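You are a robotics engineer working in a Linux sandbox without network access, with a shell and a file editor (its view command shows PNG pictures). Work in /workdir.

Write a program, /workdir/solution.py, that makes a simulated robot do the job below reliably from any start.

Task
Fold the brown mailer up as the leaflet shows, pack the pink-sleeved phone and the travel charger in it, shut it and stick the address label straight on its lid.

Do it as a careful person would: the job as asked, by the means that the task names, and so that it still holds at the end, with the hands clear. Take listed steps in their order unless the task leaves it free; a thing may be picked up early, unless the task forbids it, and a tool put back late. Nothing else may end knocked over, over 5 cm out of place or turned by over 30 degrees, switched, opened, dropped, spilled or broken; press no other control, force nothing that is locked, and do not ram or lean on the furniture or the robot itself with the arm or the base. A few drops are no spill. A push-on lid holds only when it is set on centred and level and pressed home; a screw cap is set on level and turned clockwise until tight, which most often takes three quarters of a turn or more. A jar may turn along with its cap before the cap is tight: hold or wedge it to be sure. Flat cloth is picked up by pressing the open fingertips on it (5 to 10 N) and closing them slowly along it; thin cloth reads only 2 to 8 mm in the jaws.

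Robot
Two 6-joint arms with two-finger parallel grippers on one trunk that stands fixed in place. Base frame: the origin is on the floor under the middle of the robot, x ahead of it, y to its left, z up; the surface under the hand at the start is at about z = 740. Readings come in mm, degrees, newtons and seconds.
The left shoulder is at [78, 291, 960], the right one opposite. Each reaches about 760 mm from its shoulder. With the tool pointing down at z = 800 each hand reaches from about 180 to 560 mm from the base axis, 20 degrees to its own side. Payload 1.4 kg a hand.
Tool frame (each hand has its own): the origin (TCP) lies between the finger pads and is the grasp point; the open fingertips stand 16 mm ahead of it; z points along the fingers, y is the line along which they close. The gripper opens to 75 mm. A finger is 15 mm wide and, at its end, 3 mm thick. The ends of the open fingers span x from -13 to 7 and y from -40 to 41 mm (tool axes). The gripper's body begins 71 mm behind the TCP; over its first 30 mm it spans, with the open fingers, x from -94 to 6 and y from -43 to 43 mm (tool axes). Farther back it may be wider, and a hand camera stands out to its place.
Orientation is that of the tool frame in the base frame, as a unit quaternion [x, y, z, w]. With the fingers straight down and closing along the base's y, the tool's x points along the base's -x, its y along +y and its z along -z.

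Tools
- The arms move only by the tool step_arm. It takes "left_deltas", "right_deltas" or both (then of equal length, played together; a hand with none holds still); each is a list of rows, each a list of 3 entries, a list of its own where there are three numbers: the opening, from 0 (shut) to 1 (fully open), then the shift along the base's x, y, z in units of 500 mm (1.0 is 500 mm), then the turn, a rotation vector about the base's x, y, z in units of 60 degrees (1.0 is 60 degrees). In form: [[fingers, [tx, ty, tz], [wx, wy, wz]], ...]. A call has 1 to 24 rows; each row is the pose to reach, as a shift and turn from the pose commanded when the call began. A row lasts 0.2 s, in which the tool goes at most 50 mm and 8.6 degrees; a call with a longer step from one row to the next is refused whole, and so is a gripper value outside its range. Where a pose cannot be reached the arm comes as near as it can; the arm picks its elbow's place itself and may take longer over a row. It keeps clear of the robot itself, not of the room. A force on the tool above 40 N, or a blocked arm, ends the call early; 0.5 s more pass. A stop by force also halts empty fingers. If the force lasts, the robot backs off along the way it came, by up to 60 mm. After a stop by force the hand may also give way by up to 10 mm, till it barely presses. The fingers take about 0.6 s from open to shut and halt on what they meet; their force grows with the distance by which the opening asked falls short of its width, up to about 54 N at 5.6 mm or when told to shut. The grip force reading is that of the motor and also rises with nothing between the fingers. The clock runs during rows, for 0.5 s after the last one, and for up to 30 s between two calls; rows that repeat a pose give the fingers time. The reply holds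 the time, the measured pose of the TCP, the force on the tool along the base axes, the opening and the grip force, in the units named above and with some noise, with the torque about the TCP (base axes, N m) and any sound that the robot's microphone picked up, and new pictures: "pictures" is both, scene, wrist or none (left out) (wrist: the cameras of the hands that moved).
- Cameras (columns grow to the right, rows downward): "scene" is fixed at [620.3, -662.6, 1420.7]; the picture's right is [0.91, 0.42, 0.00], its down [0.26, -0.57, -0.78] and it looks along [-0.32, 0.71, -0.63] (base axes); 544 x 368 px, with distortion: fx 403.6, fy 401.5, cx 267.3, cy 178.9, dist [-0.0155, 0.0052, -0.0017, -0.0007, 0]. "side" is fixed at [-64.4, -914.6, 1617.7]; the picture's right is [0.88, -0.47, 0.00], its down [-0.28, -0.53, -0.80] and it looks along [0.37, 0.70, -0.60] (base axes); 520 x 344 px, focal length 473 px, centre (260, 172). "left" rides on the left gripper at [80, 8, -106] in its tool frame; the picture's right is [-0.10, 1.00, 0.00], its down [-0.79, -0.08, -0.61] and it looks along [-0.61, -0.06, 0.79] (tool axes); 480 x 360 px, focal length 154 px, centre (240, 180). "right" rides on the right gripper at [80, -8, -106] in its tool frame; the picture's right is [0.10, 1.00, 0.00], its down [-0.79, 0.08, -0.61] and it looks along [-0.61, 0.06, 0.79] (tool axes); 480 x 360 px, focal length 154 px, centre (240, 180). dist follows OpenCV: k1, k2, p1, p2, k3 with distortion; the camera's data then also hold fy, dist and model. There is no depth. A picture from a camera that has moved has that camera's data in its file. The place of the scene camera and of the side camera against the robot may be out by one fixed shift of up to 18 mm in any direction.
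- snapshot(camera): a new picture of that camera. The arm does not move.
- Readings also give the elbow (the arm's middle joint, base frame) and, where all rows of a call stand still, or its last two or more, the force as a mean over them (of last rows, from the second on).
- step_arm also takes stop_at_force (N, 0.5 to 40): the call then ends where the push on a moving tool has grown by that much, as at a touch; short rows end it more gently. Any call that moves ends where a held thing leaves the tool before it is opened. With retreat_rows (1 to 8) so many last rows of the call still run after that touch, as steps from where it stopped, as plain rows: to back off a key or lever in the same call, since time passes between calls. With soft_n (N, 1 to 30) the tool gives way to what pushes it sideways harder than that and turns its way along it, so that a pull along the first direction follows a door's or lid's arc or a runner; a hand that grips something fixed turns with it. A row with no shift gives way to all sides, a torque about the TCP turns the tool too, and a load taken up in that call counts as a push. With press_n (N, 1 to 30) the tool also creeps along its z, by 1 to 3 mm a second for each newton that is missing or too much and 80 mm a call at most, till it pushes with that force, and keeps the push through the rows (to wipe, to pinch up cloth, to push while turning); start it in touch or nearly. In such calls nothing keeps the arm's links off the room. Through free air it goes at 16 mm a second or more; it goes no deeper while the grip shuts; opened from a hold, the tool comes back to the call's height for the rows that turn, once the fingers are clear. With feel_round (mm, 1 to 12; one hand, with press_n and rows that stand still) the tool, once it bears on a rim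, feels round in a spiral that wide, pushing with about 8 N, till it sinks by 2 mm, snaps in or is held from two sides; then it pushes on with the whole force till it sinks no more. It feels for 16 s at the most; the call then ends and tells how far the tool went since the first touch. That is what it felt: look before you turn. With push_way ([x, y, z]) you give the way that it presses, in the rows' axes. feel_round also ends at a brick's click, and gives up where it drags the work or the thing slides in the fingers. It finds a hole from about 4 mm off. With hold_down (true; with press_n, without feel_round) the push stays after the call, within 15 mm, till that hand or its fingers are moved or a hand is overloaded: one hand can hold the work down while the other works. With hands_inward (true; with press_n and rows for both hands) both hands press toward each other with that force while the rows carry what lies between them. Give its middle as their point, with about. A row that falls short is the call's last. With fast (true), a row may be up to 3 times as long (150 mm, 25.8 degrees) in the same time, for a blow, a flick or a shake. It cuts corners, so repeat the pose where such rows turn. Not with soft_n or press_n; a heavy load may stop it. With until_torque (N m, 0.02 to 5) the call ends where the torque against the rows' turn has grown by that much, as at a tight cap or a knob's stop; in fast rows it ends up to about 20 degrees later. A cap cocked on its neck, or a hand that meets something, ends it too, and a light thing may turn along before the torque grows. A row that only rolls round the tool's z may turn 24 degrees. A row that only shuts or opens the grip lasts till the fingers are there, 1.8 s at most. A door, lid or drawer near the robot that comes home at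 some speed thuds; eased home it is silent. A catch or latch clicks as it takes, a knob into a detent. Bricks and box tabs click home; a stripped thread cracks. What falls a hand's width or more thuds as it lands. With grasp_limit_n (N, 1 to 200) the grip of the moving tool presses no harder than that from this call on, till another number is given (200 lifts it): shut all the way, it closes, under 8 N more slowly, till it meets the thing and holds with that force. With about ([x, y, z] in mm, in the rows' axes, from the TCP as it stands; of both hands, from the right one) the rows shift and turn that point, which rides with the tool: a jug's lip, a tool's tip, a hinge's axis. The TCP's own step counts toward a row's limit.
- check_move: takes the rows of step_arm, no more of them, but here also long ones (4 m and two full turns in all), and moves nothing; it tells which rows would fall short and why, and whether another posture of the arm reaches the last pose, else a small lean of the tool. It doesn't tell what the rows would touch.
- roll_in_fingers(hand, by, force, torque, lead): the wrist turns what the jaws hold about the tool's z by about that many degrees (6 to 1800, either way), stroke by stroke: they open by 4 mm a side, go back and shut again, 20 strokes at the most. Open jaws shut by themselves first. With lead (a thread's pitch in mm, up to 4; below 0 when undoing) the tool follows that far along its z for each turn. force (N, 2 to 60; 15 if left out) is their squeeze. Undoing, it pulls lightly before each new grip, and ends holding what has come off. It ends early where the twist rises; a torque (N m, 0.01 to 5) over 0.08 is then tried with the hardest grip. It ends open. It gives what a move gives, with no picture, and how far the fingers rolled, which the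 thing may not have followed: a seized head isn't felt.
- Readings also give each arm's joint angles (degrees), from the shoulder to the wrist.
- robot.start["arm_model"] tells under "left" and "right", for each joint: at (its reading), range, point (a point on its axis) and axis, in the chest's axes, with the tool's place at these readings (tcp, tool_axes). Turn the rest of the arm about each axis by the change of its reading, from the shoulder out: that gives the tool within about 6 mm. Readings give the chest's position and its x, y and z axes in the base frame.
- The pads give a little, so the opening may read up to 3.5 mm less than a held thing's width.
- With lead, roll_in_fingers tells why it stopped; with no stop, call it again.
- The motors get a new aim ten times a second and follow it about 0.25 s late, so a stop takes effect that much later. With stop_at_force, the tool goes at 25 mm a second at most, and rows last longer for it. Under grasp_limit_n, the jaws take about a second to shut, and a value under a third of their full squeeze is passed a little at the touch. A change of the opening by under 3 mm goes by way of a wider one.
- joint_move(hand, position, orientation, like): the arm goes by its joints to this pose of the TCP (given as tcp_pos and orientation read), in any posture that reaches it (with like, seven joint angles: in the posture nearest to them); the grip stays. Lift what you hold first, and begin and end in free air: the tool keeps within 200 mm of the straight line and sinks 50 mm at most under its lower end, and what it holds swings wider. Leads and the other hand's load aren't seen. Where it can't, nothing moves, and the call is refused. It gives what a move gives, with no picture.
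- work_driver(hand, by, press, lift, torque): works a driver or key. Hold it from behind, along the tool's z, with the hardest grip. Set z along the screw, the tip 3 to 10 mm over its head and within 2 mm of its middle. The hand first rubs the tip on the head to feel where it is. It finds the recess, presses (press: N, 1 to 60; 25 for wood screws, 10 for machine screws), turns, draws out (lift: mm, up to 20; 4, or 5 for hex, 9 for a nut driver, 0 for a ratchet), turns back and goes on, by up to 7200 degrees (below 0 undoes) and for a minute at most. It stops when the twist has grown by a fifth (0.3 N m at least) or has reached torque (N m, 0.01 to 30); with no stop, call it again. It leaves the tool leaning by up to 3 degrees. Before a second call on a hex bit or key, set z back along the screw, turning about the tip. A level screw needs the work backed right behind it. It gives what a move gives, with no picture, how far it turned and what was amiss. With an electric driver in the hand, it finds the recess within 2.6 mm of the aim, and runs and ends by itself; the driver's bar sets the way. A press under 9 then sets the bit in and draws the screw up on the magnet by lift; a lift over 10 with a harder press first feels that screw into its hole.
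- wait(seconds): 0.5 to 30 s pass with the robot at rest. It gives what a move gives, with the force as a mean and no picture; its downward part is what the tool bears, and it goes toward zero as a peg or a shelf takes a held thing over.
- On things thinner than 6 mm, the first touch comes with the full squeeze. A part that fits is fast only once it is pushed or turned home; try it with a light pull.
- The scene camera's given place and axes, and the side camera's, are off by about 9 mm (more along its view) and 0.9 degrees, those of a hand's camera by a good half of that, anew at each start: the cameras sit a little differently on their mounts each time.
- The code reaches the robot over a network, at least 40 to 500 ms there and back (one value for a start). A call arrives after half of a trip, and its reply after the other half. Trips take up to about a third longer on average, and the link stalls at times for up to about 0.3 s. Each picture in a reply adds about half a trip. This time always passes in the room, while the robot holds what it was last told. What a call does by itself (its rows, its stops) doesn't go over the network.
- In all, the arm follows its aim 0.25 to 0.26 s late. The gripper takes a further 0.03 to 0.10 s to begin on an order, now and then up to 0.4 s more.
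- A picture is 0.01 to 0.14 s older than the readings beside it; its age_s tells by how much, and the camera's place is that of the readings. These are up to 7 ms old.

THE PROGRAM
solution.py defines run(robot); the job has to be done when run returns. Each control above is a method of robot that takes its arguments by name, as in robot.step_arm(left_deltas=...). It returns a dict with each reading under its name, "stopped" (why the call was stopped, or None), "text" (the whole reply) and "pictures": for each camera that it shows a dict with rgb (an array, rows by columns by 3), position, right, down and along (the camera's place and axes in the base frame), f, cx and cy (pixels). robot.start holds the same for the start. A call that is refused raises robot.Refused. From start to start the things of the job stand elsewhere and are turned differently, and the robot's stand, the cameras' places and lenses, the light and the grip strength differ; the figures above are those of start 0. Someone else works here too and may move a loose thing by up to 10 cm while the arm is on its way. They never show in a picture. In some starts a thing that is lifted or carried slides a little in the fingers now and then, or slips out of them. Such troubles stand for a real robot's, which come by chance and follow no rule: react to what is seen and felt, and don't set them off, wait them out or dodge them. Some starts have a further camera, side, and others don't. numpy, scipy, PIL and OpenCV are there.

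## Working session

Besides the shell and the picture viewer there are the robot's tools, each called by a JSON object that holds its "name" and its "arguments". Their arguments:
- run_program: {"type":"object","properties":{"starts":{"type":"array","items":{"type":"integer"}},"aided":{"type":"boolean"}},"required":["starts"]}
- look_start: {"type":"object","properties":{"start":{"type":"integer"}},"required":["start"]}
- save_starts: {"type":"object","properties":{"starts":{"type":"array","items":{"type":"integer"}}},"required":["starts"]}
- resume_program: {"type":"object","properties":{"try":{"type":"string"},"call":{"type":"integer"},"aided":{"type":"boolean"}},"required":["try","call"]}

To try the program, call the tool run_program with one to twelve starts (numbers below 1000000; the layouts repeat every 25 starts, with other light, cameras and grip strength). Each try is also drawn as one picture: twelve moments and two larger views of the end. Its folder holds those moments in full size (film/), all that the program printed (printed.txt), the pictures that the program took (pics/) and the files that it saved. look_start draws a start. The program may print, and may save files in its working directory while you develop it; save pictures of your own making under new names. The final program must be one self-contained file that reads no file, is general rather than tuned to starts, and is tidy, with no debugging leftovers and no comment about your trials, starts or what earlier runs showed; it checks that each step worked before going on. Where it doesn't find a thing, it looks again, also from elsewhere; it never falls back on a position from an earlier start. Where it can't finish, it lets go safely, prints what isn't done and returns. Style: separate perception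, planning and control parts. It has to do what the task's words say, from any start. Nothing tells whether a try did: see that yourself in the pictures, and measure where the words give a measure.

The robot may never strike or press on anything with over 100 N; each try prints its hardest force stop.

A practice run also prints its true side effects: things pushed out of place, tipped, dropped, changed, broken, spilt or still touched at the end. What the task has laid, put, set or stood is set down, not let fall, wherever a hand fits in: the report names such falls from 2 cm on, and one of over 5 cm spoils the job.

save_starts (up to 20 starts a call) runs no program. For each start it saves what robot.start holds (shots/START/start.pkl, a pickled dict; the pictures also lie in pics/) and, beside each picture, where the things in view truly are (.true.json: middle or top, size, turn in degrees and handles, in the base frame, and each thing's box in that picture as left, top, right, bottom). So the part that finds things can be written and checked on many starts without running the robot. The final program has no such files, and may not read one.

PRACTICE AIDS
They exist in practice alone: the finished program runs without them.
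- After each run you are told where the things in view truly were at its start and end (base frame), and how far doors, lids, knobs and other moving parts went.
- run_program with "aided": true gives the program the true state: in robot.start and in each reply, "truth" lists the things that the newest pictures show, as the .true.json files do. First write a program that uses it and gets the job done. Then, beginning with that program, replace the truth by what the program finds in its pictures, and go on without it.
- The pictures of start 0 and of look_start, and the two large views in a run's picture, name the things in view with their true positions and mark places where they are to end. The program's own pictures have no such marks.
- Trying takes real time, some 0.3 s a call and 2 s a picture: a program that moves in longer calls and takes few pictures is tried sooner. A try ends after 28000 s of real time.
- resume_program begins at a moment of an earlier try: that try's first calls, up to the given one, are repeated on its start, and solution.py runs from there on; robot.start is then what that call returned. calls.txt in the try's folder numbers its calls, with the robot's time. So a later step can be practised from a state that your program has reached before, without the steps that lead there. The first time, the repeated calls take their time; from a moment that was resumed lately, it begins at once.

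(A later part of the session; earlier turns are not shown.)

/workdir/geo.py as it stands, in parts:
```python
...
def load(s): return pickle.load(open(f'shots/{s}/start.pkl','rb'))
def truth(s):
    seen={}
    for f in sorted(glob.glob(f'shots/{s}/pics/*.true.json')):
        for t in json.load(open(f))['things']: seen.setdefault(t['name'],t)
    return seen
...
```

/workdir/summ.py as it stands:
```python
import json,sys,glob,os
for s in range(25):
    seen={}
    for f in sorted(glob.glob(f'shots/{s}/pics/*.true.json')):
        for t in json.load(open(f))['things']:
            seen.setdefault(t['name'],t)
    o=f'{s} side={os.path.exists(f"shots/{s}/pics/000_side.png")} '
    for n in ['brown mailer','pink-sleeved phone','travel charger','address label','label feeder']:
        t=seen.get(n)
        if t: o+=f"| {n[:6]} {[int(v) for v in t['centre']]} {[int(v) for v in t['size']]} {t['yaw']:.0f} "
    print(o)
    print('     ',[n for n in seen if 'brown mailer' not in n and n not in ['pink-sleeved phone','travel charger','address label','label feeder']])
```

```bash
cd /workdir; cat src/00_head.py src/10_model.py src/20_see.py
```

```text
"""Fold a roll-end mailer, pack a phone and a charger in it, shut it and label it.

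Parts: geometry, the mailer's model, perception, arm control, planning, the job's steps.
Units are mm and degrees. Poses are 4x4 matrices. The mailer's own frame has its origin on the
table under the middle of the base, u toward its right side wall, v toward the lid, z up.
"""
import cv2
import numpy as np
from scipy.spatial.transform import Rotation

# ============================================================================ geometry

TABLE_Z = 740.0
HANDS = ("left", "right")
SIDE_HAND = {-1: "left", 1: "right"}


def sind(a):
    return np.sin(np.radians(a))


def cosd(a):
    return np.cos(np.radians(a))


def wrap(angle, period=360.0):
    return (angle + period / 2) % period - period / 2


def unit(v):
    v = np.asarray(v, float)
    return v / np.maximum(np.linalg.norm(v, axis=-1, keepdims=True), 1e-12)


def turn(vector):
    """Pose that turns by a rotation vector."""
    pose = np.eye(4)
    pose[:3, :3] = cv2.Rodrigues(np.radians(np.asarray(vector, float)))[0]
    return pose


def turn_of(pose):
    return Rotation.from_matrix(pose[:3, :3]).as_rotvec(degrees=True)


def rx(a):
    return turn((a, 0, 0))


def ry(a):
    return turn((0, a, 0))


def rz(a):
    return turn((0, 0, a))


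def shift(x, y, z):
    pose = np.eye(4)
    pose[:3, 3] = x, y, z
    return pose


def inv(pose):
    out = np.eye(4)
    out[:3, :3] = pose[:3, :3].T
    out[:3, 3] = -pose[:3, :3].T @ pose[:3, 3]
    return out


def apply(pose, points):
    return np.asarray(points, float) @ pose[:3, :3].T + pose[:3, 3]


def on_table(x, y, yaw):
    return shift(x, y, TABLE_Z) @ rz(yaw)


def yaw_of(pose):
    return np.degrees(np.arctan2(pose[1, 0], pose[0, 0]))


def nudge(error, about):
    """Pose change made of a shift error[:3] and a turn error[3:] about a point."""
    return shift(*(about + error[:3])) @ turn(error[3:]) @ shift(*-about)


# ============================================================================ the mailer's model

CARD = 3.0
HALF_U, HALF_V = 98.2, 56.5
WALL, WALL_TOP, INNER = 58.1, 6.8, 56.5
EAR_U, WING_U = 94.8, 87.0
LID, TUCK = 109.6, 53.0


class Panel:
    """One panel. In its frame x runs along its crease, y away from it, z out of its inner face."""

    def __init__(self, parent, origin, direction, outline, holes=()):
        self.parent = parent
        self.mount = shift(*origin, 0) @ rz(direction)
        outline = np.array(outline, float)
        if cv2.contourArea(outline.astype(np.float32), True) < 0:
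            outline = outline[::-1]
        self.outline = np.c_[outline, np.zeros(len(outline))]
        self.holes = [np.c_[h, np.zeros(len(h))] for h in holes]
        points, normals = [], []
        for ring in [self.outline] + self.holes:
            for a, b in zip(ring, np.roll(ring, -1, axis=0)):
                count = int(np.linalg.norm(b - a) / 5)
                for k in range(count):
                    points.append(a + (b - a) * (k + 1) / (count + 1))
                    normals.append(unit((b[1] - a[1], a[0] - b[0], 0)))
        self.points, self.normals = np.array(points), np.array(normals)


def mirrored(half):
    return list(half) + [(-x, y) for x, y in half[::-1]]


def build_panels():
    ear = [(3, 0), (4, 49), (7, 52), (39, 52), (54, 28), (56, 0)]
    wing = [(3.5, 0), (8, 12), (17, 24), (31, 36), (50, 48), (86, 48), (103.5, 0)]
    inner = [(55, 0), (51, INNER), (41, INNER), (39, INNER + 2.5), (21, INNER + 2.5), (19, INNER)]
    notch = [(11, WALL), (9.5, WALL - 5.5), (5.5, WALL - 9.5), (0.1, WALL - 11)]
    tuck = [(82, 0), (82, 33), (79.3, 43), (72, 50.3), (62, TUCK)]
    slots = [[(u - 2.3, v - 12), (u - 2.3, v + 12), (u + 2.3, v + 12), (u + 2.3, v - 12)]
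             for u in (-91.4, 91.4) for v in (-30, 30)]
    panels = {
        "base": Panel(None, (0, 0), 0, mirrored([(HALF_U, -HALF_V), (HALF_U, HALF_V)]), slots),
        "front": Panel("base", (0, -HALF_V), 180, mirrored([(EAR_U, 0), (EAR_U, WALL)] + notch)),
        "back": Panel("base", (0, HALF_V), 0, mirrored([(EAR_U, 0), (EAR_U, WALL)])),
        "lid": Panel("back", (0, WALL), 0, mirrored([(WING_U, 0), (WING_U, LID)])),
        "tuck": Panel("lid", (0, LID), 0, mirrored(tuck)),
    }
    for side in (-1, 1):
        def flap(parent, along, reach, outline):
            return Panel(parent, (along * reach, 0), -90 * along, [(-along * x, y) for x, y in outline])
        panels["front_ear", side] = flap("front", -side, EAR_U, ear)
        panels["back_ear", side] = flap("back", side, EAR_U, ear)
        panels["wing", side] = flap("lid", side, WING_U, wing)
        panels["outer", side] = Panel("base", (side * HALF_U, 0), -90 * side, mirrored([(58, 0), (58, WALL)]))
        panels["top", side] = Panel(("outer", side), (0, WALL), 0, mirrored([(55, 0), (55, WALL_TOP)]))
        panels["inner", side] = Panel(("top", side), (0, WALL_TOP), 0, mirrored(inner))
    return panels


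PANELS = build_panels()


class Mailer:
    """Where the mailer lies (x, y, yaw) and how far each crease is folded."""

    def __init__(self, place, folds=None):
        self.place = np.array(place, float)
        self.folds = {name: 0.0 for name in PANELS if name != "base"}
        self.folds.update(folds or {})

    def copy(self):
        return Mailer(self.place, self.folds)

    @property
    def pose(self):
        return on_table(*self.place)

    def frames(self, base=None):
        """Pose of each panel, with the mailer's own frame at `base`."""
        frames = {"base": (self.pose if base is None else base) @ shift(0, 0, CARD / 2)}
        for name, angle in self.folds.items():
            frames[name] = frames[PANELS[name].parent] @ PANELS[name].mount @ rx(angle)
        return frames

    def outlines(self):
        return [apply(frame, PANELS[name].outline) for name, frame in self.frames().items()]


# ============================================================================ perception

MAT_TINT = np.array([-0.52, -0.16])     # log(R/G), log(B/G) once grey is neutral
CARD_TINT = np.array([0.17, -0.26])


class View:
    """One picture with its camera's pose, and how much each pixel looks like card or mat."""

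    def __init__(self, name, picture):
        self.name = name
        self.rgb = np.ascontiguousarray(picture["rgb"])
        self.height, self.width = self.rgb.shape[:2]
        self.focal = np.array([picture["f"], picture.get("fy", picture["f"])], float)
        self.centre = np.array([picture["cx"], picture["cy"]], float) - 0.5
        self.dist = np.array(picture.get("dist", np.zeros(5)), float)
        self.pose = shift(*picture["position"])
        axes = np.column_stack([picture["right"], picture["down"], picture["along"]])
        self.pose[:3, :3] = Rotation.from_matrix(axes).as_matrix()
        self.pivot = self.pose[:3, 3].copy()
        self.slack = np.array([12.0] * 3 + [0.9] * 3)
        self._classify()

    def _classify(self):
        smooth = cv2.GaussianBlur(self.rgb.astype(np.float32), (0, 0), 0.7) + 2
        tint = np.log(smooth[..., [0, 2]] / smooth[..., 1:2])
        green = (tint[..., 0] < -0.4) & (np.abs(tint[..., 1] + 0.15) < 0.2) & (smooth[..., 1] > 45)
        seen = green.sum() > 1500
        self.tint = tint - (np.median(tint[green], axis=0) - MAT_TINT if seen else (-0.05, 0.0))
        self.light = smooth[..., 1] / (np.percentile(smooth[..., 1][green], 70) if seen else 125.0)
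        self.red = self.rgb[..., 0].astype(np.float32)
        off_card = np.linalg.norm(self.tint - CARD_TINT, axis=-1)
        self.card = np.clip((0.24 - off_card) / 0.12, 0, 1).astype(np.float32)
        self.mat = np.clip((-0.17 - self.tint[..., 0]) / 0.16, 0, 1).astype(np.float32)
        self.grey = np.linalg.norm(self.tint, axis=-1) < 0.13
        self.backdrop = np.maximum(self.mat, self.grey & (self.light > 0.75)).astype(np.float32)

    def pixels(self, local):
        xy = local[..., :2] / np.maximum(local[..., 2:], 1e-3)
        if self.dist.any():
            k1, k2, p1, p2, k3 = self.dist
            x, y = np.moveaxis(np.clip(xy, -1.5, 1.5), -1, 0)
            r2 = x * x + y * y
            gain = 1 + r2 * (k1 + r2 * (k2 + r2 * k3))
            xy = np.stack([x * gain + 2 * p1 * x * y + p2 * (r2 + 2 * x * x),
                           y * gain + p1 * (r2 + 2 * y * y) + 2 * p2 * x * y], -1)
        return xy * self.focal + self.centre

    def project(self, points, pose=None):
        return self.pixels(apply(inv(self.pose if pose is None else pose), points))

    def sees(self, points, margin=2):
        local = apply(inv(self.pose), points)
        px = self.pixels(local)
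        return (local[..., 2] > 10) & (px >= margin).all(-1) & (px < np.array([self.width, self.height]) - margin - 1).all(-1)

    def onto_plane(self, pixels, z):
        """Where the rays through these pixels meet the level plane at height z."""
        matrix = np.array([[self.focal[0], 0, self.centre[0]], [0, self.focal[1], self.centre[1]], [0, 0, 1]])
        xy = cv2.undistortPoints(np.asarray(pixels, float).reshape(-1, 1, 2), matrix, self.dist)[:, 0]
        rays = np.c_[xy, np.ones(len(xy))] @ self.pose[:3, :3].T
        return self.pose[:3, 3] + rays * ((z - self.pose[2, 3]) / np.minimum(rays[:, 2:], -1e-3))

    def sample(self, image, pixels):
        pixels = np.clip(pixels, -1e4, 1e4).astype(np.float32)
        grid = pixels if pixels.ndim == 3 else pixels[None]
        values = cv2.remap(image.astype(np.float32), grid[..., 0], grid[..., 1], cv2.INTER_LINEAR)
        return values if pixels.ndim == 3 else values[0]

    def fill(self, mask, polygon, value=1):
        """Paint a polygon given in space, cut off at the camera."""
        local = apply(inv(self.pose), polygon)
        kept = []
        for a, b in zip(local, np.roll(local, -1, axis=0)):
            if a[2] > 8:
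                kept.append(a)
            if (a[2] > 8) != (b[2] > 8):
                kept.append(a + (b - a) * (8 - a[2]) / (b[2] - a[2]))
        if len(kept) > 2:
            cv2.fillPoly(mask, [np.round(self.pixels(np.array(kept)) * 16).astype(np.int32)], value, shift=4)

    def cover(self, mailer):
        """Mask of the pixels where the model puts card."""
        mask = np.zeros((self.height, self.width), np.uint8)
        for name, frame in mailer.frames().items():
            self.fill(mask, apply(frame, PANELS[name].outline))
            for hole in PANELS[name].holes:
                self.fill(mask, apply(frame, hole), 0)
        return mask


class Contour:
    """Points of the model's silhouette in one view, matched to the picture's edges."""

    def __init__(self, view, mailer, reach):
        self.view = view
        cover = view.cover(mailer)
        self.parts, pixels, normals = [], [], []
        for name, frame in mailer.frames().items():
            panel = PANELS[name]
            points = apply(frame, panel.points)
            outward = panel.normals @ frame[:3, :3].T
            px = view.project(points)
            tangent = unit(view.project(points + np.cross(frame[:3, 2], outward)) - px)
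            normal = tangent[:, ::-1] * (1, -1)
            normal *= np.sign(np.sum(normal * (view.project(points + outward) - px), -1, keepdims=True))
            keep = view.sees(points) & (view.sample(cover, px + 1.8 * normal) < 0.3)
            to_camera = unit(view.pose[:3, 3] - points)
            facing = to_camera @ frame[:3, 2]
            lit_rim = (np.sum(to_camera * outward, -1) > 0) & (outward[:, 2] > 0.5)
            local = panel.points + np.outer(np.sign(facing) * np.where(lit_rim, -1, 1), (0, 0, CARD / 2))
            self.parts.append((name, local[keep]))
            pixels.append(view.project(apply(frame, local[keep])))
            normals.append(normal[keep])
        self.normals = np.vstack(normals)
        self.edges, self.found = self._search(np.vstack(pixels), reach)

    def _search(self, pixels, reach):
        view, count = self.view, len(pixels)
        if count == 0:
            return pixels, np.zeros(0, bool)
        steps = np.arange(-reach - 4, reach + 5)
        line = pixels[:, None] + steps[None, :, None] * self.normals[:, None]
        card, back = view.sample(view.card, line), view.sample(view.backdrop, line)
        score = (card[:, 1:-7] + card[:, 2:-6]) / 2 * np.maximum(back[:, 6:-2], back[:, 8:])
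        steps = steps[4:-4]
        best = np.argmax(score * (1 - 0.4 * np.abs(steps) / reach), axis=1)
        found = score[np.arange(count), best] > 0.55
        fine = steps[best][:, None] + np.arange(-3, 3.01, 0.25)
        red = view.sample(view.red, pixels[:, None] + fine[..., None] * self.normals[:, None])
        drop = np.abs(red[:, 4:] - red[:, :-4])
        weight = np.maximum(drop - 0.7 * drop.max(1, keepdims=True), 0) + 1e-6
        offset = np.sum(weight * fine[:, 2:-2], 1) / weight.sum(1)
        return pixels + offset[:, None] * self.normals, found

    def points(self, frames):
        return np.vstack([apply(frames[name], local) for name, local in self.parts])

    def gaps(self, frames, pose):
        """Distance in pixels from each matched model point to its edge."""
        return np.sum((self.view.project(self.points(frames), pose) - self.edges) * self.normals, -1)[self.found]


class Fit:
    """Adjusts the mailer's place, its folds and the cameras' poses till the model lies on the pictures.

    place_slack, fold_slack and each view's slack are the expected errors of the starting values.
    """

    def __init__(self, views, mailer, place_slack=(5, 5, 2), fold_slack=None, reaches=(20, 12, 7, 4, 3)):
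        self.views, self.start = views, mailer
        self.names = list(fold_slack or {})
        self.poses = [view.pose for view in views]
        self.slack = np.concatenate([place_slack, [fold_slack[n] for n in self.names]] + [v.slack for v in views])
        self.slack = np.maximum(self.slack, 1e-3)
        state = np.zeros(len(self.slack))
        for reach in reaches:
            self._adopt(state)
            self.contours = [Contour(view, self.mailer, reach) for view in views]
            state = self._improve(state, max(0.6, reach / 5))
        self._adopt(state)
        gaps = self._gaps(state)
        self.inliers = int(np.sum(np.abs(gaps) < 1.5))
        self.share = self.inliers / max(len(gaps), 1)
        self.fold_doubt = dict(zip(self.names, self.doubt[3:]))

    def _unpack(self, state):
        mailer = self.start.copy()
        mailer.place += state[:3]
        for name, change in zip(self.names, state[3:]):
            mailer.folds[name] += change
        errors = state[3 + len(self.names):].reshape(-1, 6)
        return mailer, [nudge(e, v.pivot) @ pose for e, v, pose in zip(errors, self.views, self.poses)]

    def _adopt(self, state):
        self.mailer, poses = self._unpack(state)
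        for view, pose in zip(self.views, poses):
            view.pose = pose

    def _gaps(self, state):
        mailer, poses = self._unpack(state)
        frames = mailer.frames()
        return np.concatenate([c.gaps(frames, pose) for c, pose in zip(self.contours, poses)])

    def _improve(self, state, scale):
        gaps = self._gaps(state)
        slope = np.column_stack([(self._gaps(state + step) - gaps) / 0.05 for step in 0.05 * np.eye(len(state))])
        change = np.zeros(len(state))
        for width in scale * np.array([4, 3, 2, 1.5, 1, 1]):
            weight = 1 / (1 + ((gaps + slope @ change) / width) ** 2) ** 2 / (2.5 * scale) ** 2
            hessian = slope.T @ (slope * weight[:, None]) + np.diag(self.slack ** -2)
            change = -np.linalg.solve(hessian, slope.T @ (weight * gaps) + state / self.slack ** 2)
        self.doubt = np.sqrt(np.diag(np.linalg.inv(hessian)))
        return state + change
```

```bash
cd /workdir; cat src/ctl0.py dv.py t1.py; cat src/e6.py; cat mont.py geo.py
```

```text
import pickle, time
import numpy as np, cv2
from scipy.spatial.transform import Rotation as Rot
np.set_printoptions(precision=1,suppress=True,linewidth=200)
DOWN=np.diag([-1.,1.,-1.])
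def rot(axis,deg):
    a={'x':(1,0,0),'y':(0,1,0),'z':(0,0,1)}[axis] if isinstance(axis,str) else np.array(axis)/np.linalg.norm(axis)
    return Rot.from_rotvec(np.array(a)*deg,degrees=True).as_matrix()
def rv(R): return Rot.from_matrix(R).as_rotvec(degrees=True)
def frame(z,y):
    z=np.array(z,float);z/=np.linalg.norm(z);y=np.array(y,float);y=y-z*(y@z);y/=np.linalg.norm(y)
    return np.column_stack([np.cross(y,z),y,z])
class Rig:
    def __init__(s,robot):
        s.r=robot;s.o=robot.start;s.log=[]
        s.cmd={h:[np.array(s.o[h+'_tcp_pos']),Rot.from_quat(s.o[h+'_orientation']).as_matrix(),float(np.clip(s.o[h+'_finger_gap']/75,0,1))] for h in('left','right')}
        s.truth={}
        s.note(s.o,'start')
    def note(s,o,tag):
        if 'left_tcp_pos' in o: s.o=o
        for t in (o.get('truth') or {}).get('things',[]) if isinstance(o.get('truth'),dict) else (o.get('truth') or []): s.truth[t['name']]=t
        s.log.append(dict(tag=tag,o=o,cmd={h:[np.copy(v) for v in c] for h,c in s.cmd.items()}))
    def save(s):
        pickle.dump(s.log,open('log.pkl','wb'))
    def pose(s,h): return np.array(s.o[h+'_tcp_pos']),Rot.from_quat(s.o[h+'_orientation']).as_matrix()
    def go(s,left=None,right=None,step=30,turn=7.5,tag='',quiet=False,**kw):
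        """each: list of (p,R,g) way points, equal count"""
        w={h:(v if isinstance(v,list) else [v]) for h,v in(('left',left),('right',right)) if v is not None}
        cur={h:list(s.cmd[h]) for h in w};rows={h:[] for h in w}
        for k in range(len(next(iter(w.values())))):
            n=1;tg={}
            for h in w:
                p,R,g=w[h][k];p0,R0,g0=cur[h]
                tg[h]=[p0 if p is None else np.array(p,float),R0 if R is None else R,g0 if g is None else g]
                n=max(n,int(np.ceil(np.linalg.norm(tg[h][0]-p0)/step)),int(np.ceil(np.linalg.norm(rv(tg[h][1]@R0.T))/turn)))
            for h in w:
                p0,R0,g0=cur[h];p,R,g=tg[h];r=rv(R@R0.T)
                for i in range(1,n+1): rows[h].append([p0+(p-p0)*i/n,Rot.from_rotvec(r*i/n,degrees=True).as_matrix()@R0,g])
                cur[h]=tg[h]
        N=len(next(iter(rows.values())));pics=kw.pop('pictures',None);a=0
        while a<N:
            b=min(N,a+22)
            arg={h+'_deltas':[[float(g),[float(v) for v in (p-s.cmd[h][0])/500],[float(v) for v in rv(R@s.cmd[h][1].T)/60]] for p,R,g in rows[h][a:b]] for h in w}
            if pics and b==N: arg['pictures']=pics
            o=s.r.step_arm(**arg,**kw)
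            for h in w: s.cmd[h]=list(rows[h][b-1])
            s.note(o,tag);a=b
            extra=[l for l in o['text'].split('\n') if l and not l.startswith(('stops so','t:','left_','right_','chest','left joints','right joints','truth'))]
            if o['stopped'] or any('reach' in l for l in extra):
                print('!!',tag,extra[-1][:150])
                for h in w: s.cmd[h][:2]=s.pose(h)
                break
            if extra: print('  ',tag,extra)
        if not quiet:
            print(tag,'t=%.0f'%o['t'],*[f"{h[0]} {s.pose(h)[0]} err{s.pose(h)[0]-s.cmd[h][0]} r{rv(s.pose(h)[1]@s.cmd[h][1].T)} F{np.array(o[h+'_force'])} g{o[h+'_finger_gap']}" for h in w])
        return o
    def snap(s,cam,tag=''):
        o=s.r.snapshot(camera=cam);s.note(o,tag);return o
    def angles(s):
        sh=lambda n:''.join(w[0] for w in n.split()[2:]) if n!='brown mailer lid' else 'lid'
        b=s.truth.get('brown mailer',{})
        print('   box',b.get('centre'),b.get('yaw'),b.get('tilt'),{sh(n):t['now'] for n,t in s.truth.items() if 'now' in t and abs(t['now'])>0.5})
def ori(head,pitch=0,roll=0): return rot('z',head)@rot('y',-pitch)@rot('x',roll)@DOWN
def tip(p,R,g,off=(0,0,16)): return (np.array(p,float)-R@np.array(off,float),R,g)
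class Box:
    def __init__(s,c,yaw):
        s.c=np.array([c[0],c[1],740.]);s.yaw=yaw;s.R=rot('z',yaw)
    def __call__(s,u,v,z): return s.c+s.R@np.array([u,v,z],float)
import pickle,glob
for f in ['00_head','10_model','20_see']: exec(open(f'/workdir/src/{f}.py').read())
np.set_printoptions(precision=1,suppress=True,linewidth=200)
def rlog(n,s=None): return pickle.load(open(sorted(glob.glob(f'/workdir/runs/{n:03d}_start{"*" if s is None else s}'))[0]+'/log.pkl','rb'))
def tool(o,h):
    T=shift(*o[h+'_tcp_pos']);T[:3,:3]=Rotation.from_quat(o[h+'_orientation']).as_matrix();return T
def draw(view,mailer,con=None,k=2):
    I=cv2.resize((255*(view.rgb[...,::-1]/255.)**.75).astype(np.uint8),None,fx=k,fy=k,interpolation=cv2.INTER_CUBIC)
    P=lambda p:tuple(np.round(((p+.5)*k-.5)*8).astype(int).tolist())
    for ol in mailer.outlines():
        for a,b in zip(ol,np.roll(ol,-1,0)):
            pts=a+(b-a)*np.linspace(0,1,12)[:,None];ok=view.sees(pts,-100);px=view.project(pts[ok])
            for p,q in zip(px,px[1:]): cv2.line(I,P(p),P(q),(255,80,0),1,cv2.LINE_AA,3)
    if con is not None:
        for p in con.edges[con.found]: cv2.circle(I,P(p),10,(0,0,255),-1,cv2.LINE_AA,3)
    return I[::-1,::-1].copy() if view.name in HANDS else I
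def sheet(ims,cols,f='/workdir/v/a.png'):
    h=max(i.shape[0] for i in ims);w=max(i.shape[1] for i in ims)
    ims=[np.pad(i,((0,h-i.shape[0]),(0,w-i.shape[1]),(0,0))) for i in ims]
    while len(ims)%cols: ims.append(ims[0]*0)
    cv2.imwrite(f,np.vstack([np.hstack(ims[k:k+cols]) for k in range(0,len(ims),cols)]))
from dv import *
import time
pose=pickle.load(open('poses.pkl','rb'));ims=[];out={}
for s in (2,5,17):
  M=Mailer([*pose[s][:2],np.degrees(pose[s][2])]);out[s]=[]
  for l in rlog(11,s):
    h=l['tag']
    if h not in HANDS or h not in l['o'].get('pictures',{}): continue
    o=l['o'];v=View(h,o['pictures'][h]);T=tool(o,h);v.pivot=T[:3,3];v.slack=np.array([10,10,10,4,4,4.]);P0=v.pose.copy()
    t=time.time();F=Fit([v],M,(0,0,0),reaches=(25,18,12,7,4,3,3));D=v.pose@inv(P0)
    g=F.contours[0].gaps(M.frames(),v.pose)
    if s==2: print(h,np.array(o[h+'_joint angles']),apply(D,T[:3,3])-T[:3,3],turn_of(D),F.inliers,'%.2f %.2f'%(F.share,np.median(abs(g))),F.doubt[3:6].max().round(1))
    out[s].append(dict(h=h,o={k:x for k,x in o.items() if k!='pictures'},pose=v.pose,P0=P0,n=F.inliers,share=F.share,doubt=F.doubt[3:],con=F.contours[0],cmd=l['cmd'][h]))
    if s==2 and len(out[s])%15==1: ims.append(draw(v,M,F.contours[0],1.7))
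print(time.time()-t)
sheet(ims,2)
for s in out:
    for r in out[s]: c=r.pop('con');r.update(pts=c.points(Mailer([*pose[s][:2],np.degrees(pose[s][2])]).frames())[c.found],edges=c.edges[c.found],normals=c.normals[c.found],part=np.concatenate([[i]*len(p[1]) for i,p in enumerate(c.parts)])[c.found],local=np.vstack([p[1] for p in c.parts])[c.found])
pickle.dump(out,open('cal.pkl','wb'))
def run(robot):
    G=Rig(robot);b=G.truth['brown mailer'];B=Box(b['centre'],b['yaw'])
    rng=np.random.default_rng(1)
    park={'left':([300,330,1000],ori(-20),1),'right':([300,-330,1000],ori(20),1)}
    G.go(**park,quiet=True)
    for h,sg in(('left',1),('right',-1)):
        n=0
        while n<30:
            R=ori(-sg*rng.uniform(-20,110),rng.uniform(-25,35),-sg*rng.uniform(-15,50)*(rng.random()<0.6))
            p=B(-sg*rng.uniform(-60,170),rng.uniform(-110,110),rng.uniform(45,130))
            t=tip(p,R,1)
            c=G.cmd[h]
            o=robot.check_move(**{h+'_deltas':[[1,list((t[0]-c[0])/500),list(rv(R@c[1].T)/60)]]})
            if n<2: print(o['text'][:300])
            if 'short' in o['text'] and 'no row' not in o['text'].lower(): continue
            cam=t[0]+R@[80,0,-106]
            if cam[2]<830: continue
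            G.go(**{h:t},step=45,turn=8.4,quiet=True,pictures='wrist',tag=h);n+=1
        G.go(**{h:park[h]},quiet=True)
    G.snap('scene');G.snap('side')
    G.save()
import cv2,numpy as np,glob,sys
# usage: mont.py run cols scale [crop x0,y0,x1,y1] pattern...
run=sorted(glob.glob(f'runs/{int(sys.argv[1]):03d}_*'))[0];cols=int(sys.argv[2]);sc=float(sys.argv[3]);a=sys.argv[4:];crop=None
if a[0].count(',')==3: crop=list(map(int,a[0].split(',')));a=a[1:]
fs=[]
for p in a: fs+=sorted(glob.glob(f'{run}/{p}.png' if '/' in p else f'{run}/pics/{p}.png'))
ims=[]
for f in fs:
    i=cv2.imread(f)
    if 'left' in f or 'right' in f: i=i[::-1,::-1]
    if crop: i=i[crop[1]:crop[3],crop[0]:crop[2]]
    i=(255*(i/255.)**0.75).astype(np.uint8)
    i=cv2.resize(i,None,fx=sc,fy=sc,interpolation=cv2.INTER_CUBIC if sc>1 else cv2.INTER_AREA)
    cv2.putText(i,f.split('/')[-1][:-4],(3,14),0,0.5,(0,255,255),1);ims.append(i)
h=max(i.shape[0] for i in ims);w=max(i.shape[1] for i in ims)
ims=[np.pad(i,((0,h-i.shape[0]),(0,w-i.shape[1]),(0,0))) for i in ims]
while len(ims)%cols: ims.append(ims[0]*0)
cv2.imwrite('v/a.png',np.vstack([np.hstack(ims[k:k+cols]) for k in range(0,len(ims),cols)]));print(len(fs))
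import numpy as np, cv2, pickle, json, glob
def ray(c,u,v):
    x=(u-c['cx'])/c['f']; y=(v-c['cy'])/c.get('fy',c['f'])
    d=np.array(c['right'])*x+np.array(c['down'])*y+np.array(c['along'])
    return d/np.linalg.norm(d)
def hit(c,u,v,z):
    d=ray(c,u,v);p=np.array(c['position']);return p+d*(z-p[2])/d[2]
def proj(c,P):
    P=np.asarray(P,float)-np.array(c['position'])
    z=P@np.array(c['along']);x=P@np.array(c['right'])/z;y=P@np.array(c['down'])/z
    if 'dist' in c:
        k1,k2,p1,p2,k3=c['dist'];r2=x*x+y*y;g=1+k1*r2+k2*r2*r2+k3*r2**3
        x,y=x*g+2*p1*x*y+p2*(r2+2*x*x),y*g+p1*(r2+2*y*y)+2*p2*x*y
    return np.stack([c['cx']+c['f']*x,c['cy']+c.get('fy',c['f'])*y],-1)
def load(s): return pickle.load(open(f'shots/{s}/start.pkl','rb'))
def truth(s):
    seen={}
    for f in sorted(glob.glob(f'shots/{s}/pics/*.true.json')):
        for t in json.load(open(f))['things']: seen.setdefault(t['name'],t)
    return seen
def top(c,x0=100,x1=1100,y0=-700,y1=700,res=1.5,z=741):
    xs=np.arange(x1,x0,-res);ys=np.arange(y1,y0,-res)
    X,Y=np.meshgrid(xs,ys,indexing='ij')
    uv=proj(c,np.stack([X,Y,X*0+z],-1)).astype(np.float32)
    return cv2.remap(c['rgb'],uv[...,0],uv[...,1],cv2.INTER_CUBIC)
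```

View /workdir/v/leaflet.png

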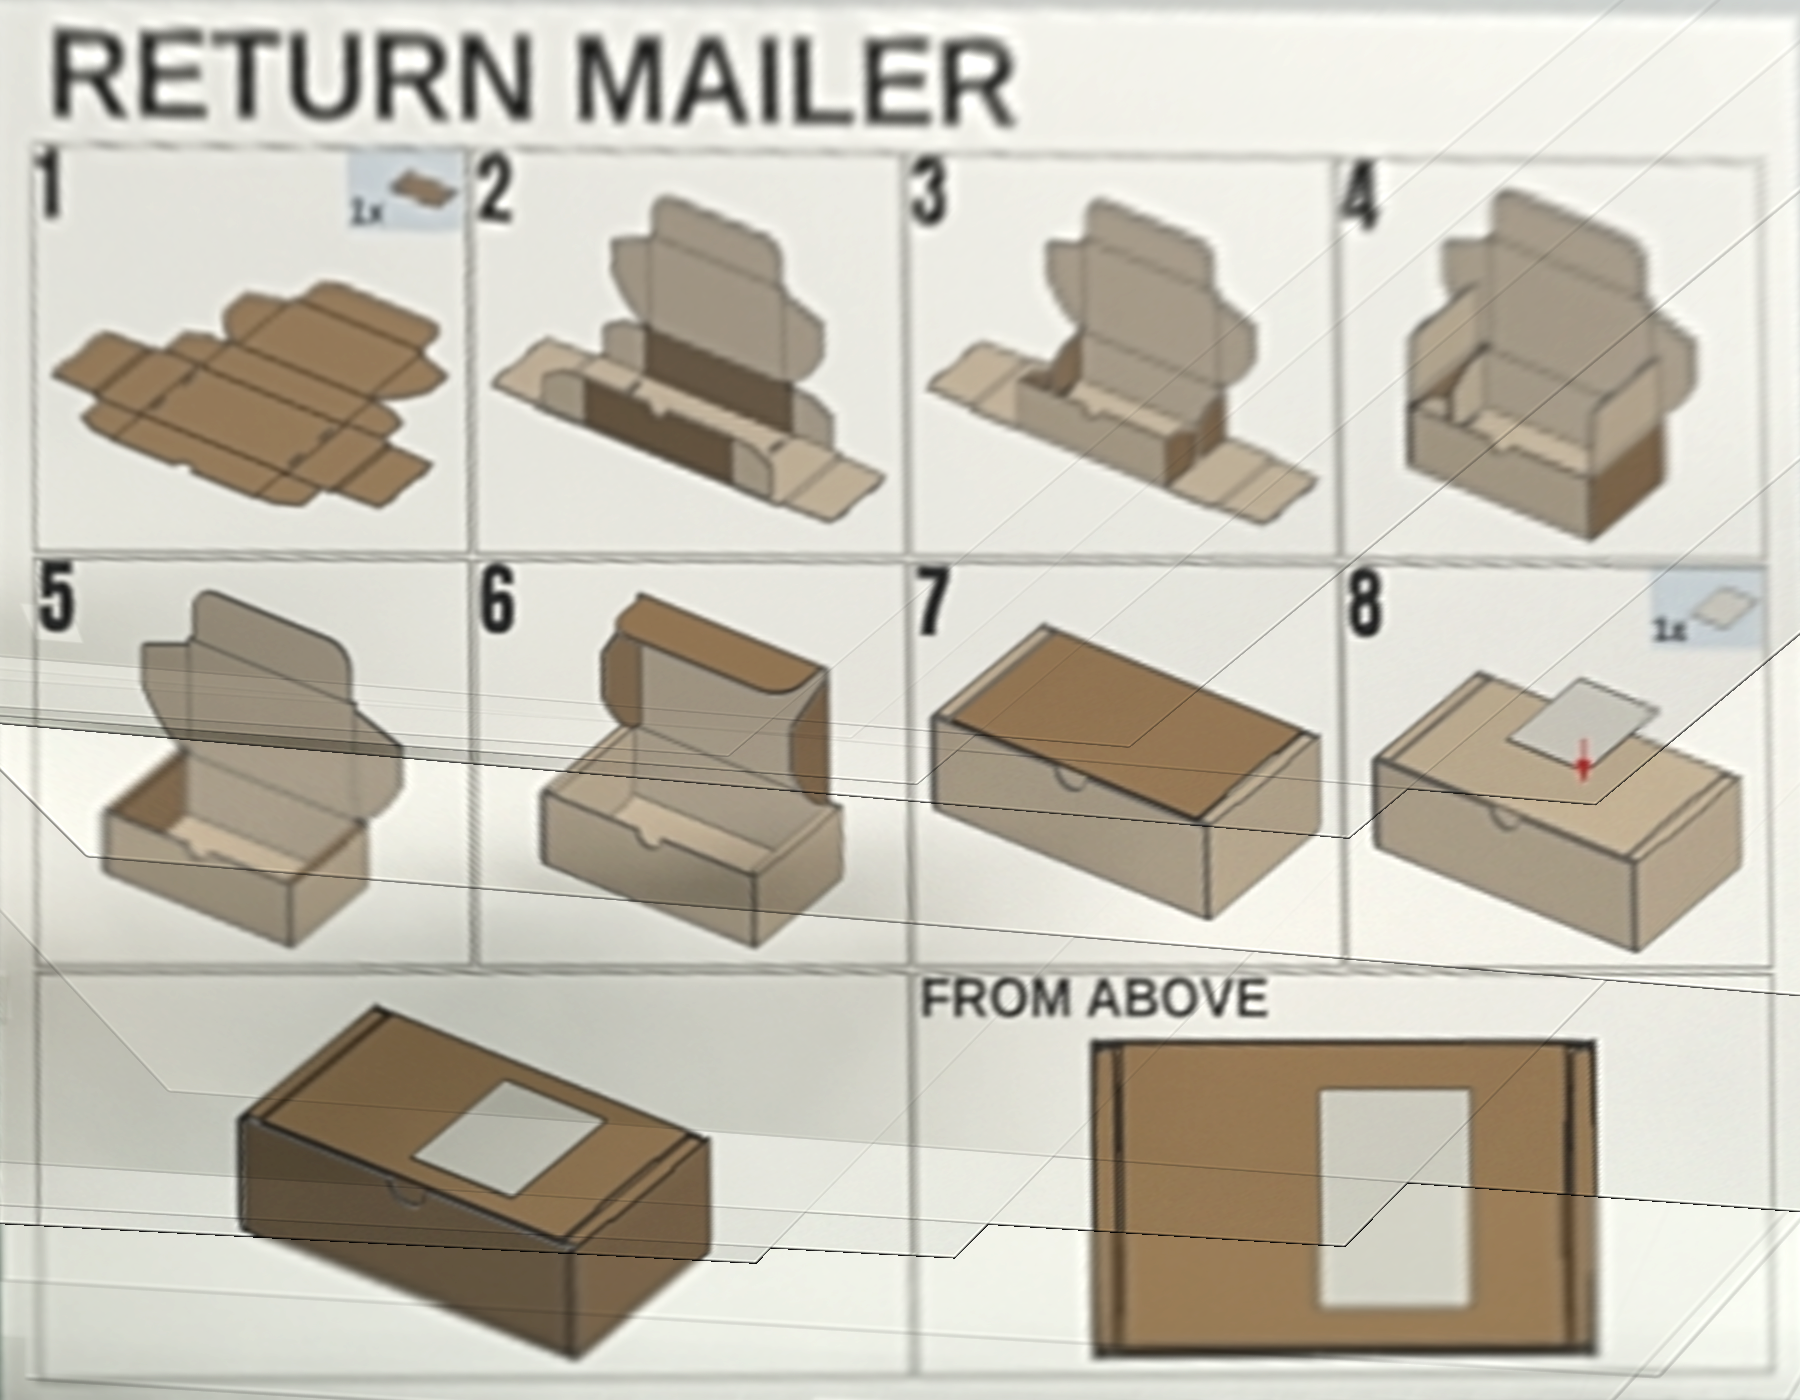

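View /workdir/start0/pics/000_scene.png

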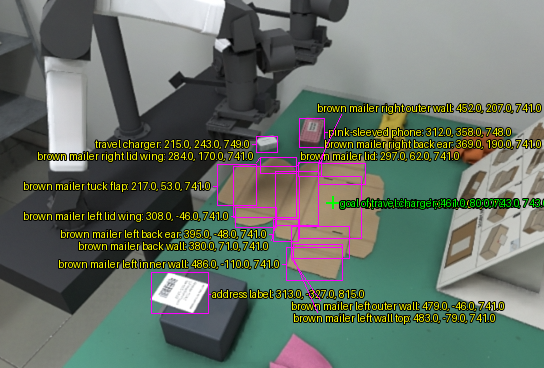

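```bash
cd /workdir; python3 summ.py; python3 -c "
from geo import *
import json
o=load(0);print(o.keys());print(json.dumps(o['arm_model'])[:2500]); print(o['text'][:200])
for k,v in truth(0).items(): print({a:b for a,b in v.items() if a!='box'})
"
```

```text
0 side=True | brown  [465, 80, 741] [196, 113, 3] 96 | pink-s [312, 358, 748] [132, 57, 17] 101 | travel [215, 243, 749] [56, 38, 19] 48 | addres [313, -327, 815] [60, 80, 0] -85 
      []
1 side=True | brown  [433, -201, 741] [196, 113, 3] -59 | pink-s [493, 304, 748] [132, 57, 17] 91 | travel [511, 95, 749] [56, 38, 19] 175 | addres [301, -481, 815] [60, 80, 0] -80 | label  [343, -474, 777] [120, 118, 75] -80 
      ['yellow screen cloth']
2 side=True | brown  [395, -31, 741] [196, 113, 3] -90 | pink-s [289, 353, 748] [132, 57, 17] 93 | travel [466, 368, 749] [56, 38, 19] -29 | addres [326, -352, 815] [60, 80, 0] -87 
      []
3 side=True | brown  [405, 33, 741] [196, 113, 3] -97 | pink-s [470, 474, 748] [132, 57, 17] -42 | travel [377, 301, 749] [56, 38, 19] -147 | addres [386, -332, 815] [60, 80, 0] -116 | label  [424, -351, 777] [120, 118, 75] -116 
      []
4 side=True | brown  [514, 86, 741] [196, 113, 3] 160 | pink-s [442, 330, 748] [132, 57, 17] -39 | travel [559, 335, 749] [56, 38, 19] -98 | addres [412, -398, 815] [60, 80, 0] -125 
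      []
5 side=True | brown  [424, 85, 741] [196, 113, 3] -90 | pink-s [377, 398, 748] [132, 57, 17] -102 | travel [531, 326, 749] [56, 38, 19] -129 | addres [438, -289, 815] [60, 80, 0] -64 
      []
6 side=True | brown  [521, -64, 741] [196, 113, 3] 38 | pink-s [535, 202, 748] [132, 57, 17] 153 | travel [451, 310, 749] [56, 38, 19] 8 | addres [435, -446, 815] [60, 80, 0] -85 | label  [478, -443, 777] [120, 118, 75] -85 
      []
7 side=True | brown  [478, 49, 741] [196, 113, 3] 179 | pink-s [341, 196, 748] [132, 57, 17] 43 | travel [361, 309, 749] [56, 38, 19] -6 | addres [248, -292, 815] [60, 80, 0] -61 | label  [286, -271, 777] [120, 118, 75] -61 
      []
8 side=True | brown  [450, -41, 741] [196, 113, 3] -64 | pink-s [418, 342, 748] [132, 57, 17] -82 | travel [527, 249, 749] [56, 38, 19] -69 | addres [467, -341, 815] [60, 80, 0] -82 
      []
9 side=True | brown  [350, 92, 741] [196, 113, 3] -68 | pink-s [472, 357, 748] [132, 57, 17] 17 | travel [337, 366, 749] [56, 38, 19] 69 | addres [356, -334, 815] [60, 80, 0] -77 | label  [398, -325, 777] [120, 118, 75] -77 
      []
10 side=True | brown  [480, -20, 741] [196, 113, 3] -150 | pink-s [393, 413, 748] [132, 57, 17] -150 | travel [509, 222, 749] [56, 38, 19] -32 | addres [356, -456, 815] [60, 80, 0] -62 
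      []
11 side=True | brown  [477, 48, 741] [196, 113, 3] -54 | pink-s [429, 484, 748] [132, 57, 17] -128 | travel [437, 301, 749] [56, 38, 19] 4 | addres [438, -191, 815] [60, 80, 0] -117 | label  [476, -210, 777] [120, 118, 75] -117 
      []
12 side=True | brown  [508, -56, 741] [196, 113, 3] 87 | pink-s [363, 241, 748] [132, 57, 17] 168 | travel [424, 139, 749] [56, 38, 19] 139 | addres [352, -476, 815] [60, 80, 0] -102 
      []
13 side=True | brown  [458, -6, 741] [196, 113, 3] -34 | pink-s [290, 374, 748] [132, 57, 17] -107 | travel [458, 419, 749] [56, 38, 19] 136 | addres [387, -311, 815] [60, 80, 0] -65 | label  [425, -293, 777] [120, 118, 75] -65 
      ['pink polishing cloth']
14 side=True | brown  [420, -90, 741] [196, 113, 3] -86 | pink-s [322, 374, 748] [132, 57, 17] -86 | travel [453, 190, 749] [56, 38, 19] -63 | addres [322, -439, 815] [60, 80, 0] -91 
      []
15 side=True | brown  [425, 5, 741] [196, 113, 3] -84 | pink-s [405, 371, 748] [132, 57, 17] -124 | travel [519, 326, 749] [56, 38, 19] -158 | addres [362, -275, 815] [60, 80, 0] -114 | label  [401, -293, 777] [120, 118, 75] -114 
      []
16 side=True | brown  [521, 8, 741] [196, 113, 3] 134 | pink-s [376, 262, 748] [132, 57, 17] 159 | travel [549, 286, 749] [56, 38, 19] -119 | addres [341, -324, 815] [60, 80, 0] -98 | label  [384, -330, 777] [120, 118, 75] -98 
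      []
17 side=True | brown  [378, 92, 741] [196, 113, 3] -89 | pink-s [335, 391, 748] [132, 57, 17] 88 | travel [476, 354, 749] [56, 38, 19] 65 | addres [330, -287, 815] [60, 80, 0] -82 | label  [372, -280, 777] [120, 118, 75] -82 
      []
18 side=True | brown  [475, -107, 741] [196, 113, 3] -48 | pink-s [353, 182, 748] [132, 57, 17] 115 | travel [462, 147, 749] [56, 38, 19] 81 | addres [402, -392, 815] [60, 80, 0] -121 | label  [439, -414, 777] [120, 118, 75] -121 
      []
19 side=True | brown  [480, 66, 741] [196, 113, 3] -152 | pink-s [331, 246, 748] [132, 57, 17] 101 | travel [452, 325, 749] [56, 38, 19] 29 | addres [294, -356, 815] [60, 80, 0] -89 | label  [337, -355, 777] [120, 118, 75] -89 
      []
20 side=True | brown  [459, -73, 741] [196, 113, 3] -74 | pink-s [631, 177, 748] [132, 57, 17] 47 | travel [497, 285, 749] [56, 38, 19] -159 | addres [415, -405, 815] [60, 80, 0] -89 
      []
21 side=True | brown  [411, -96, 741] [196, 113, 3] -129 | pink-s [305, 146, 748] [132, 57, 17] -111 | travel [304, 313, 749] [56, 38, 19] -79 | addres [329, -454, 815] [60, 80, 0] -59 
      []
22 side=True | brown  [411, -37, 741] [196, 113, 3] 62 | pink-s [293, 322, 748] [132, 57, 17] -48 | travel [438, 276, 749] [56, 38, 19] 151 | addres [275, -352, 815] [60, 80, 0] -103 
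      []
23 side=True | brown  [364, 64, 741] [196, 113, 3] -110 | pink-s [339, 480, 748] [132, 57, 17] 176 | travel [277, 317, 749] [56, 38, 19] -107 | addres [348, -296, 815] [60, 80, 0] -84 
      []
24 side=True | brown  [478, -124, 741] [196, 113, 3] -32 | pink-s [321, 112, 748] [132, 57, 17] 109 | travel [489, 174, 749] [56, 38, 19] 164 | addres [308, -375, 815] [60, 80, 0] -118 | label  [346, -395, 777] [120, 118, 75] -118 
      []
dict_keys(['stopped', 'text', 't', 'left_tcp_pos', 'left_orientation', 'left_force', 'left_wrist_torque', 'left_finger_gap', 'left_grip_force', 'left_joint angles', 'left_elbow', 'right_tcp_pos', 'right_orientation', 'right_force', 'right_wrist_torque', 'right_finger_gap', 'right_grip_force', 'right_joint angles', 'right_elbow', 'chest position', 'chest axes', 'pictures', 'arm_model'])
{"left": {"at": [25.23, 6.29, 0.0, 89.41, 84.19, 89.72, 25.24], "range": [[-148.0, 173.0], [-88.0, 118.0], [0.0, 0.0], [2.0, 175.0], [-88.0, 88.0], [2.0, 178.0], [-118.0, 118.0]], "point": [[60.0, 300.0, -40.9], [78.1, 291.5, 0.0], [78.1, 291.5, 0.0], [104.3, 279.1, 262.4], [330.2, 172.7, 297.8], [366.1, 155.8, 223.8], [330.3, 172.5, 188.5]], "axis": [[0.0, 0.0, -1.0], [0.4262, 0.9046, 0.0], [0.0, 0.0, 0.0], [0.4262, 0.9046, 0.0], [0.4262, 0.9046, 0.0], [0.9046, -0.4262, 0.0019], [0.0004, 0.0052, 1.0]], "slides": [false, false, false, false, false, false, false], "tcp": [286.3, 171.8, 57.5], "tool_axes": [[-1.0, -0.0003, 0.0004], [-0.0003, 1.0, -0.0052], [-0.0004, -0.0052, -1.0]]}, "right": {"at": [43.74, 16.27, 0.0, 91.34, 72.4, 89.85, 43.46], "range": [[-148.0, 173.0], [-88.0, 118.0], [0.0, 0.0], [2.0, 175.0], [-88.0, 88.0], [2.0, 178.0], [-118.0, 118.0]], "point": [[60.0, -300.0, -40.9], [74.4, -286.2, 0.0], [74.4, -286.2, 0.0], [127.9, -235.0, 253.4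], [309.7, -61.0, 236.5], [338.2, -33.7, 162.5], [309.6, -61.0, 127.2]], "axis": [[0.0, 0.0, 1.0], [-0.6915, 0.7224, 0.0], [0.0, 0.0, 0.0], [-0.6915, 0.7224, 0.0], [-0.6915, 0.7224, 0.0], [-0.7224, -0.6915, 0.0001], [-0.0018, 0.0018, -1.0]], "slides": [false, false, false, false, false, false, false], "tcp": [265.4, -60.9, -3.7], "tool_axes": [[-1.0, -0.0049, 0.0018], [-0.0049, 1.0, 0.0018], [-0.0018, 0.0018, -1.0]]}}
t: 0.0
left_tcp_pos: [286.2, 172.1, 1017.7]
left_orientation: [0.0, 1.0, -0.003, 0.0]
left_force: [1.0, 1.4, -0.7]
left_wrist_torque: [0.02, -0.01, 0.06]
left_finger_gap: 75.1
left_grip_force: 0.1
lef
{'name': 'brown mailer', 'centre': [465.0, 80.0, 741.0], 'size': [196.0, 113.0, 3.0], 'yaw': 96.0, 'tilt': 0, 'foot_top_z': [740.0, 743.0]}
{'name': 'pink-sleeved phone', 'centre': [312.0, 358.0, 748.0], 'size': [132.0, 57.0, 17.0], 'yaw': 101.0, 'tilt': 0, 'foot_top_z': [740.0, 757.0]}
{'name': 'brown mailer inside', 'top': [461.0, 80.0, 743.0], 'size': [152.0, 86.0], 'yaw': 96.0}
{'name': 'travel charger', 'centre': [215.0, 243.0, 749.0], 'size': [56.0, 38.0, 19.0], 'yaw': 48.0, 'tilt': 0, 'foot_top_z': [740.0, 759.0]}
{'name': 'address label', 'centre': [313.0, -327.0, 815.0], 'size': [60.0, 80.0, 0.0], 'yaw': -85.0, 'tilt': 0, 'foot_top_z': [814.0, 816.0]}
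{'name': 'brown mailer left lid wing', 'centre': [308.0, -46.0, 741.0], 'handles': [[298.0, -67.0, 741.0]], 'moves': 'turns', 'axis': [-0.99, -0.11, 0.0], 'pivot': [308.0, -24.0, 741.0], 'now': 0.0, 'shut_open': [90.0, 0.0]}
{'name': 'brown mailer tuck flap', 'centre': [217.0, 53.0, 741.0], 'handles': [[200.0, 52.0, 741.0]], 'moves': 'turns', 'axis': [-0.11, 0.99, 0.0], 'pivot': [243.0, 56.0, 741.0], 'now': -0.0, 'shut_open': [90.0, 0.0]}
{'name': 'brown mailer lid', 'centre': [297.0, 62.0, 741.0], 'moves': 'turns', 'axis': [-0.11, 0.99, 0.0], 'pivot': [352.0, 68.0, 741.0], 'now': -0.0, 'shut_open': [90.0, 0.0]}
{'name': 'brown mailer left back ear', 'centre': [395.0, -48.0, 741.0], 'handles': [[401.0, -67.0, 741.0]], 'moves': 'turns', 'axis': [-0.99, -0.11, 0.0], 'pivot': [390.0, -23.0, 741.0], 'now': 0.0, 'shut_open': [90.0, 0.0]}
{'name': 'brown mailer back wall', 'centre': [380.0, 71.0, 741.0], 'moves': 'turns', 'axis': [-0.11, 0.99, 0.0], 'pivot': [409.0, 74.0, 741.0], 'now': -0.0, 'shut_open': [90.0, 0.0]}
{'name': 'brown mailer right lid wing', 'centre': [284.0, 170.0, 741.0], 'handles': [[271.0, 188.0, 741.0]], 'moves': 'turns', 'axis': [0.99, 0.11, 0.0], 'pivot': [289.0, 149.0, 741.0], 'now': 0.0, 'shut_open': [90.0, 0.0]}
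{'name': 'brown mailer right back ear', 'centre': [369.0, 190.0, 741.0], 'handles': [[371.0, 210.0, 741.0]], 'moves': 'turns', 'axis': [0.99, 0.11, 0.0], 'pivot': [369.0, 165.0, 741.0], 'now': 0.0, 'shut_open': [90.0, 0.0]}
{'name': 'brown mailer left outer wall', 'centre': [479.0, -46.0, 741.0], 'moves': 'turns', 'axis': [-0.99, -0.11, 0.0], 'pivot': [476.0, -17.0, 741.0], 'now': -0.0, 'shut_open': [90.0, 0.0]}
{'name': 'brown mailer left wall top', 'centre': [483.0, -79.0, 741.0], 'moves': 'turns', 'axis': [-0.99, -0.11, 0.0], 'pivot': [482.0, -75.0, 741.0], 'now': 0.0, 'shut_open': [90.0, 0.0]}
{'name': 'brown mailer left inner wall', 'centre': [486.0, -110.0, 741.0], 'handles': [[488.0, -131.0, 741.0]], 'moves': 'turns', 'axis': [-0.99, -0.11, 0.0], 'pivot': [483.0, -82.0, 741.0], 'now': 0.0, 'shut_open': [90.0, 0.0]}
{'name': 'brown mailer right outer wall', 'centre': [452.0, 207.0, 741.0], 'moves': 'turns', 'axis': [0.99, 0.11, 0.0], 'pivot': [455.0, 178.0, 741.0], 'now': -0.0, 'shut_open': [90.0, 0.0]}
```

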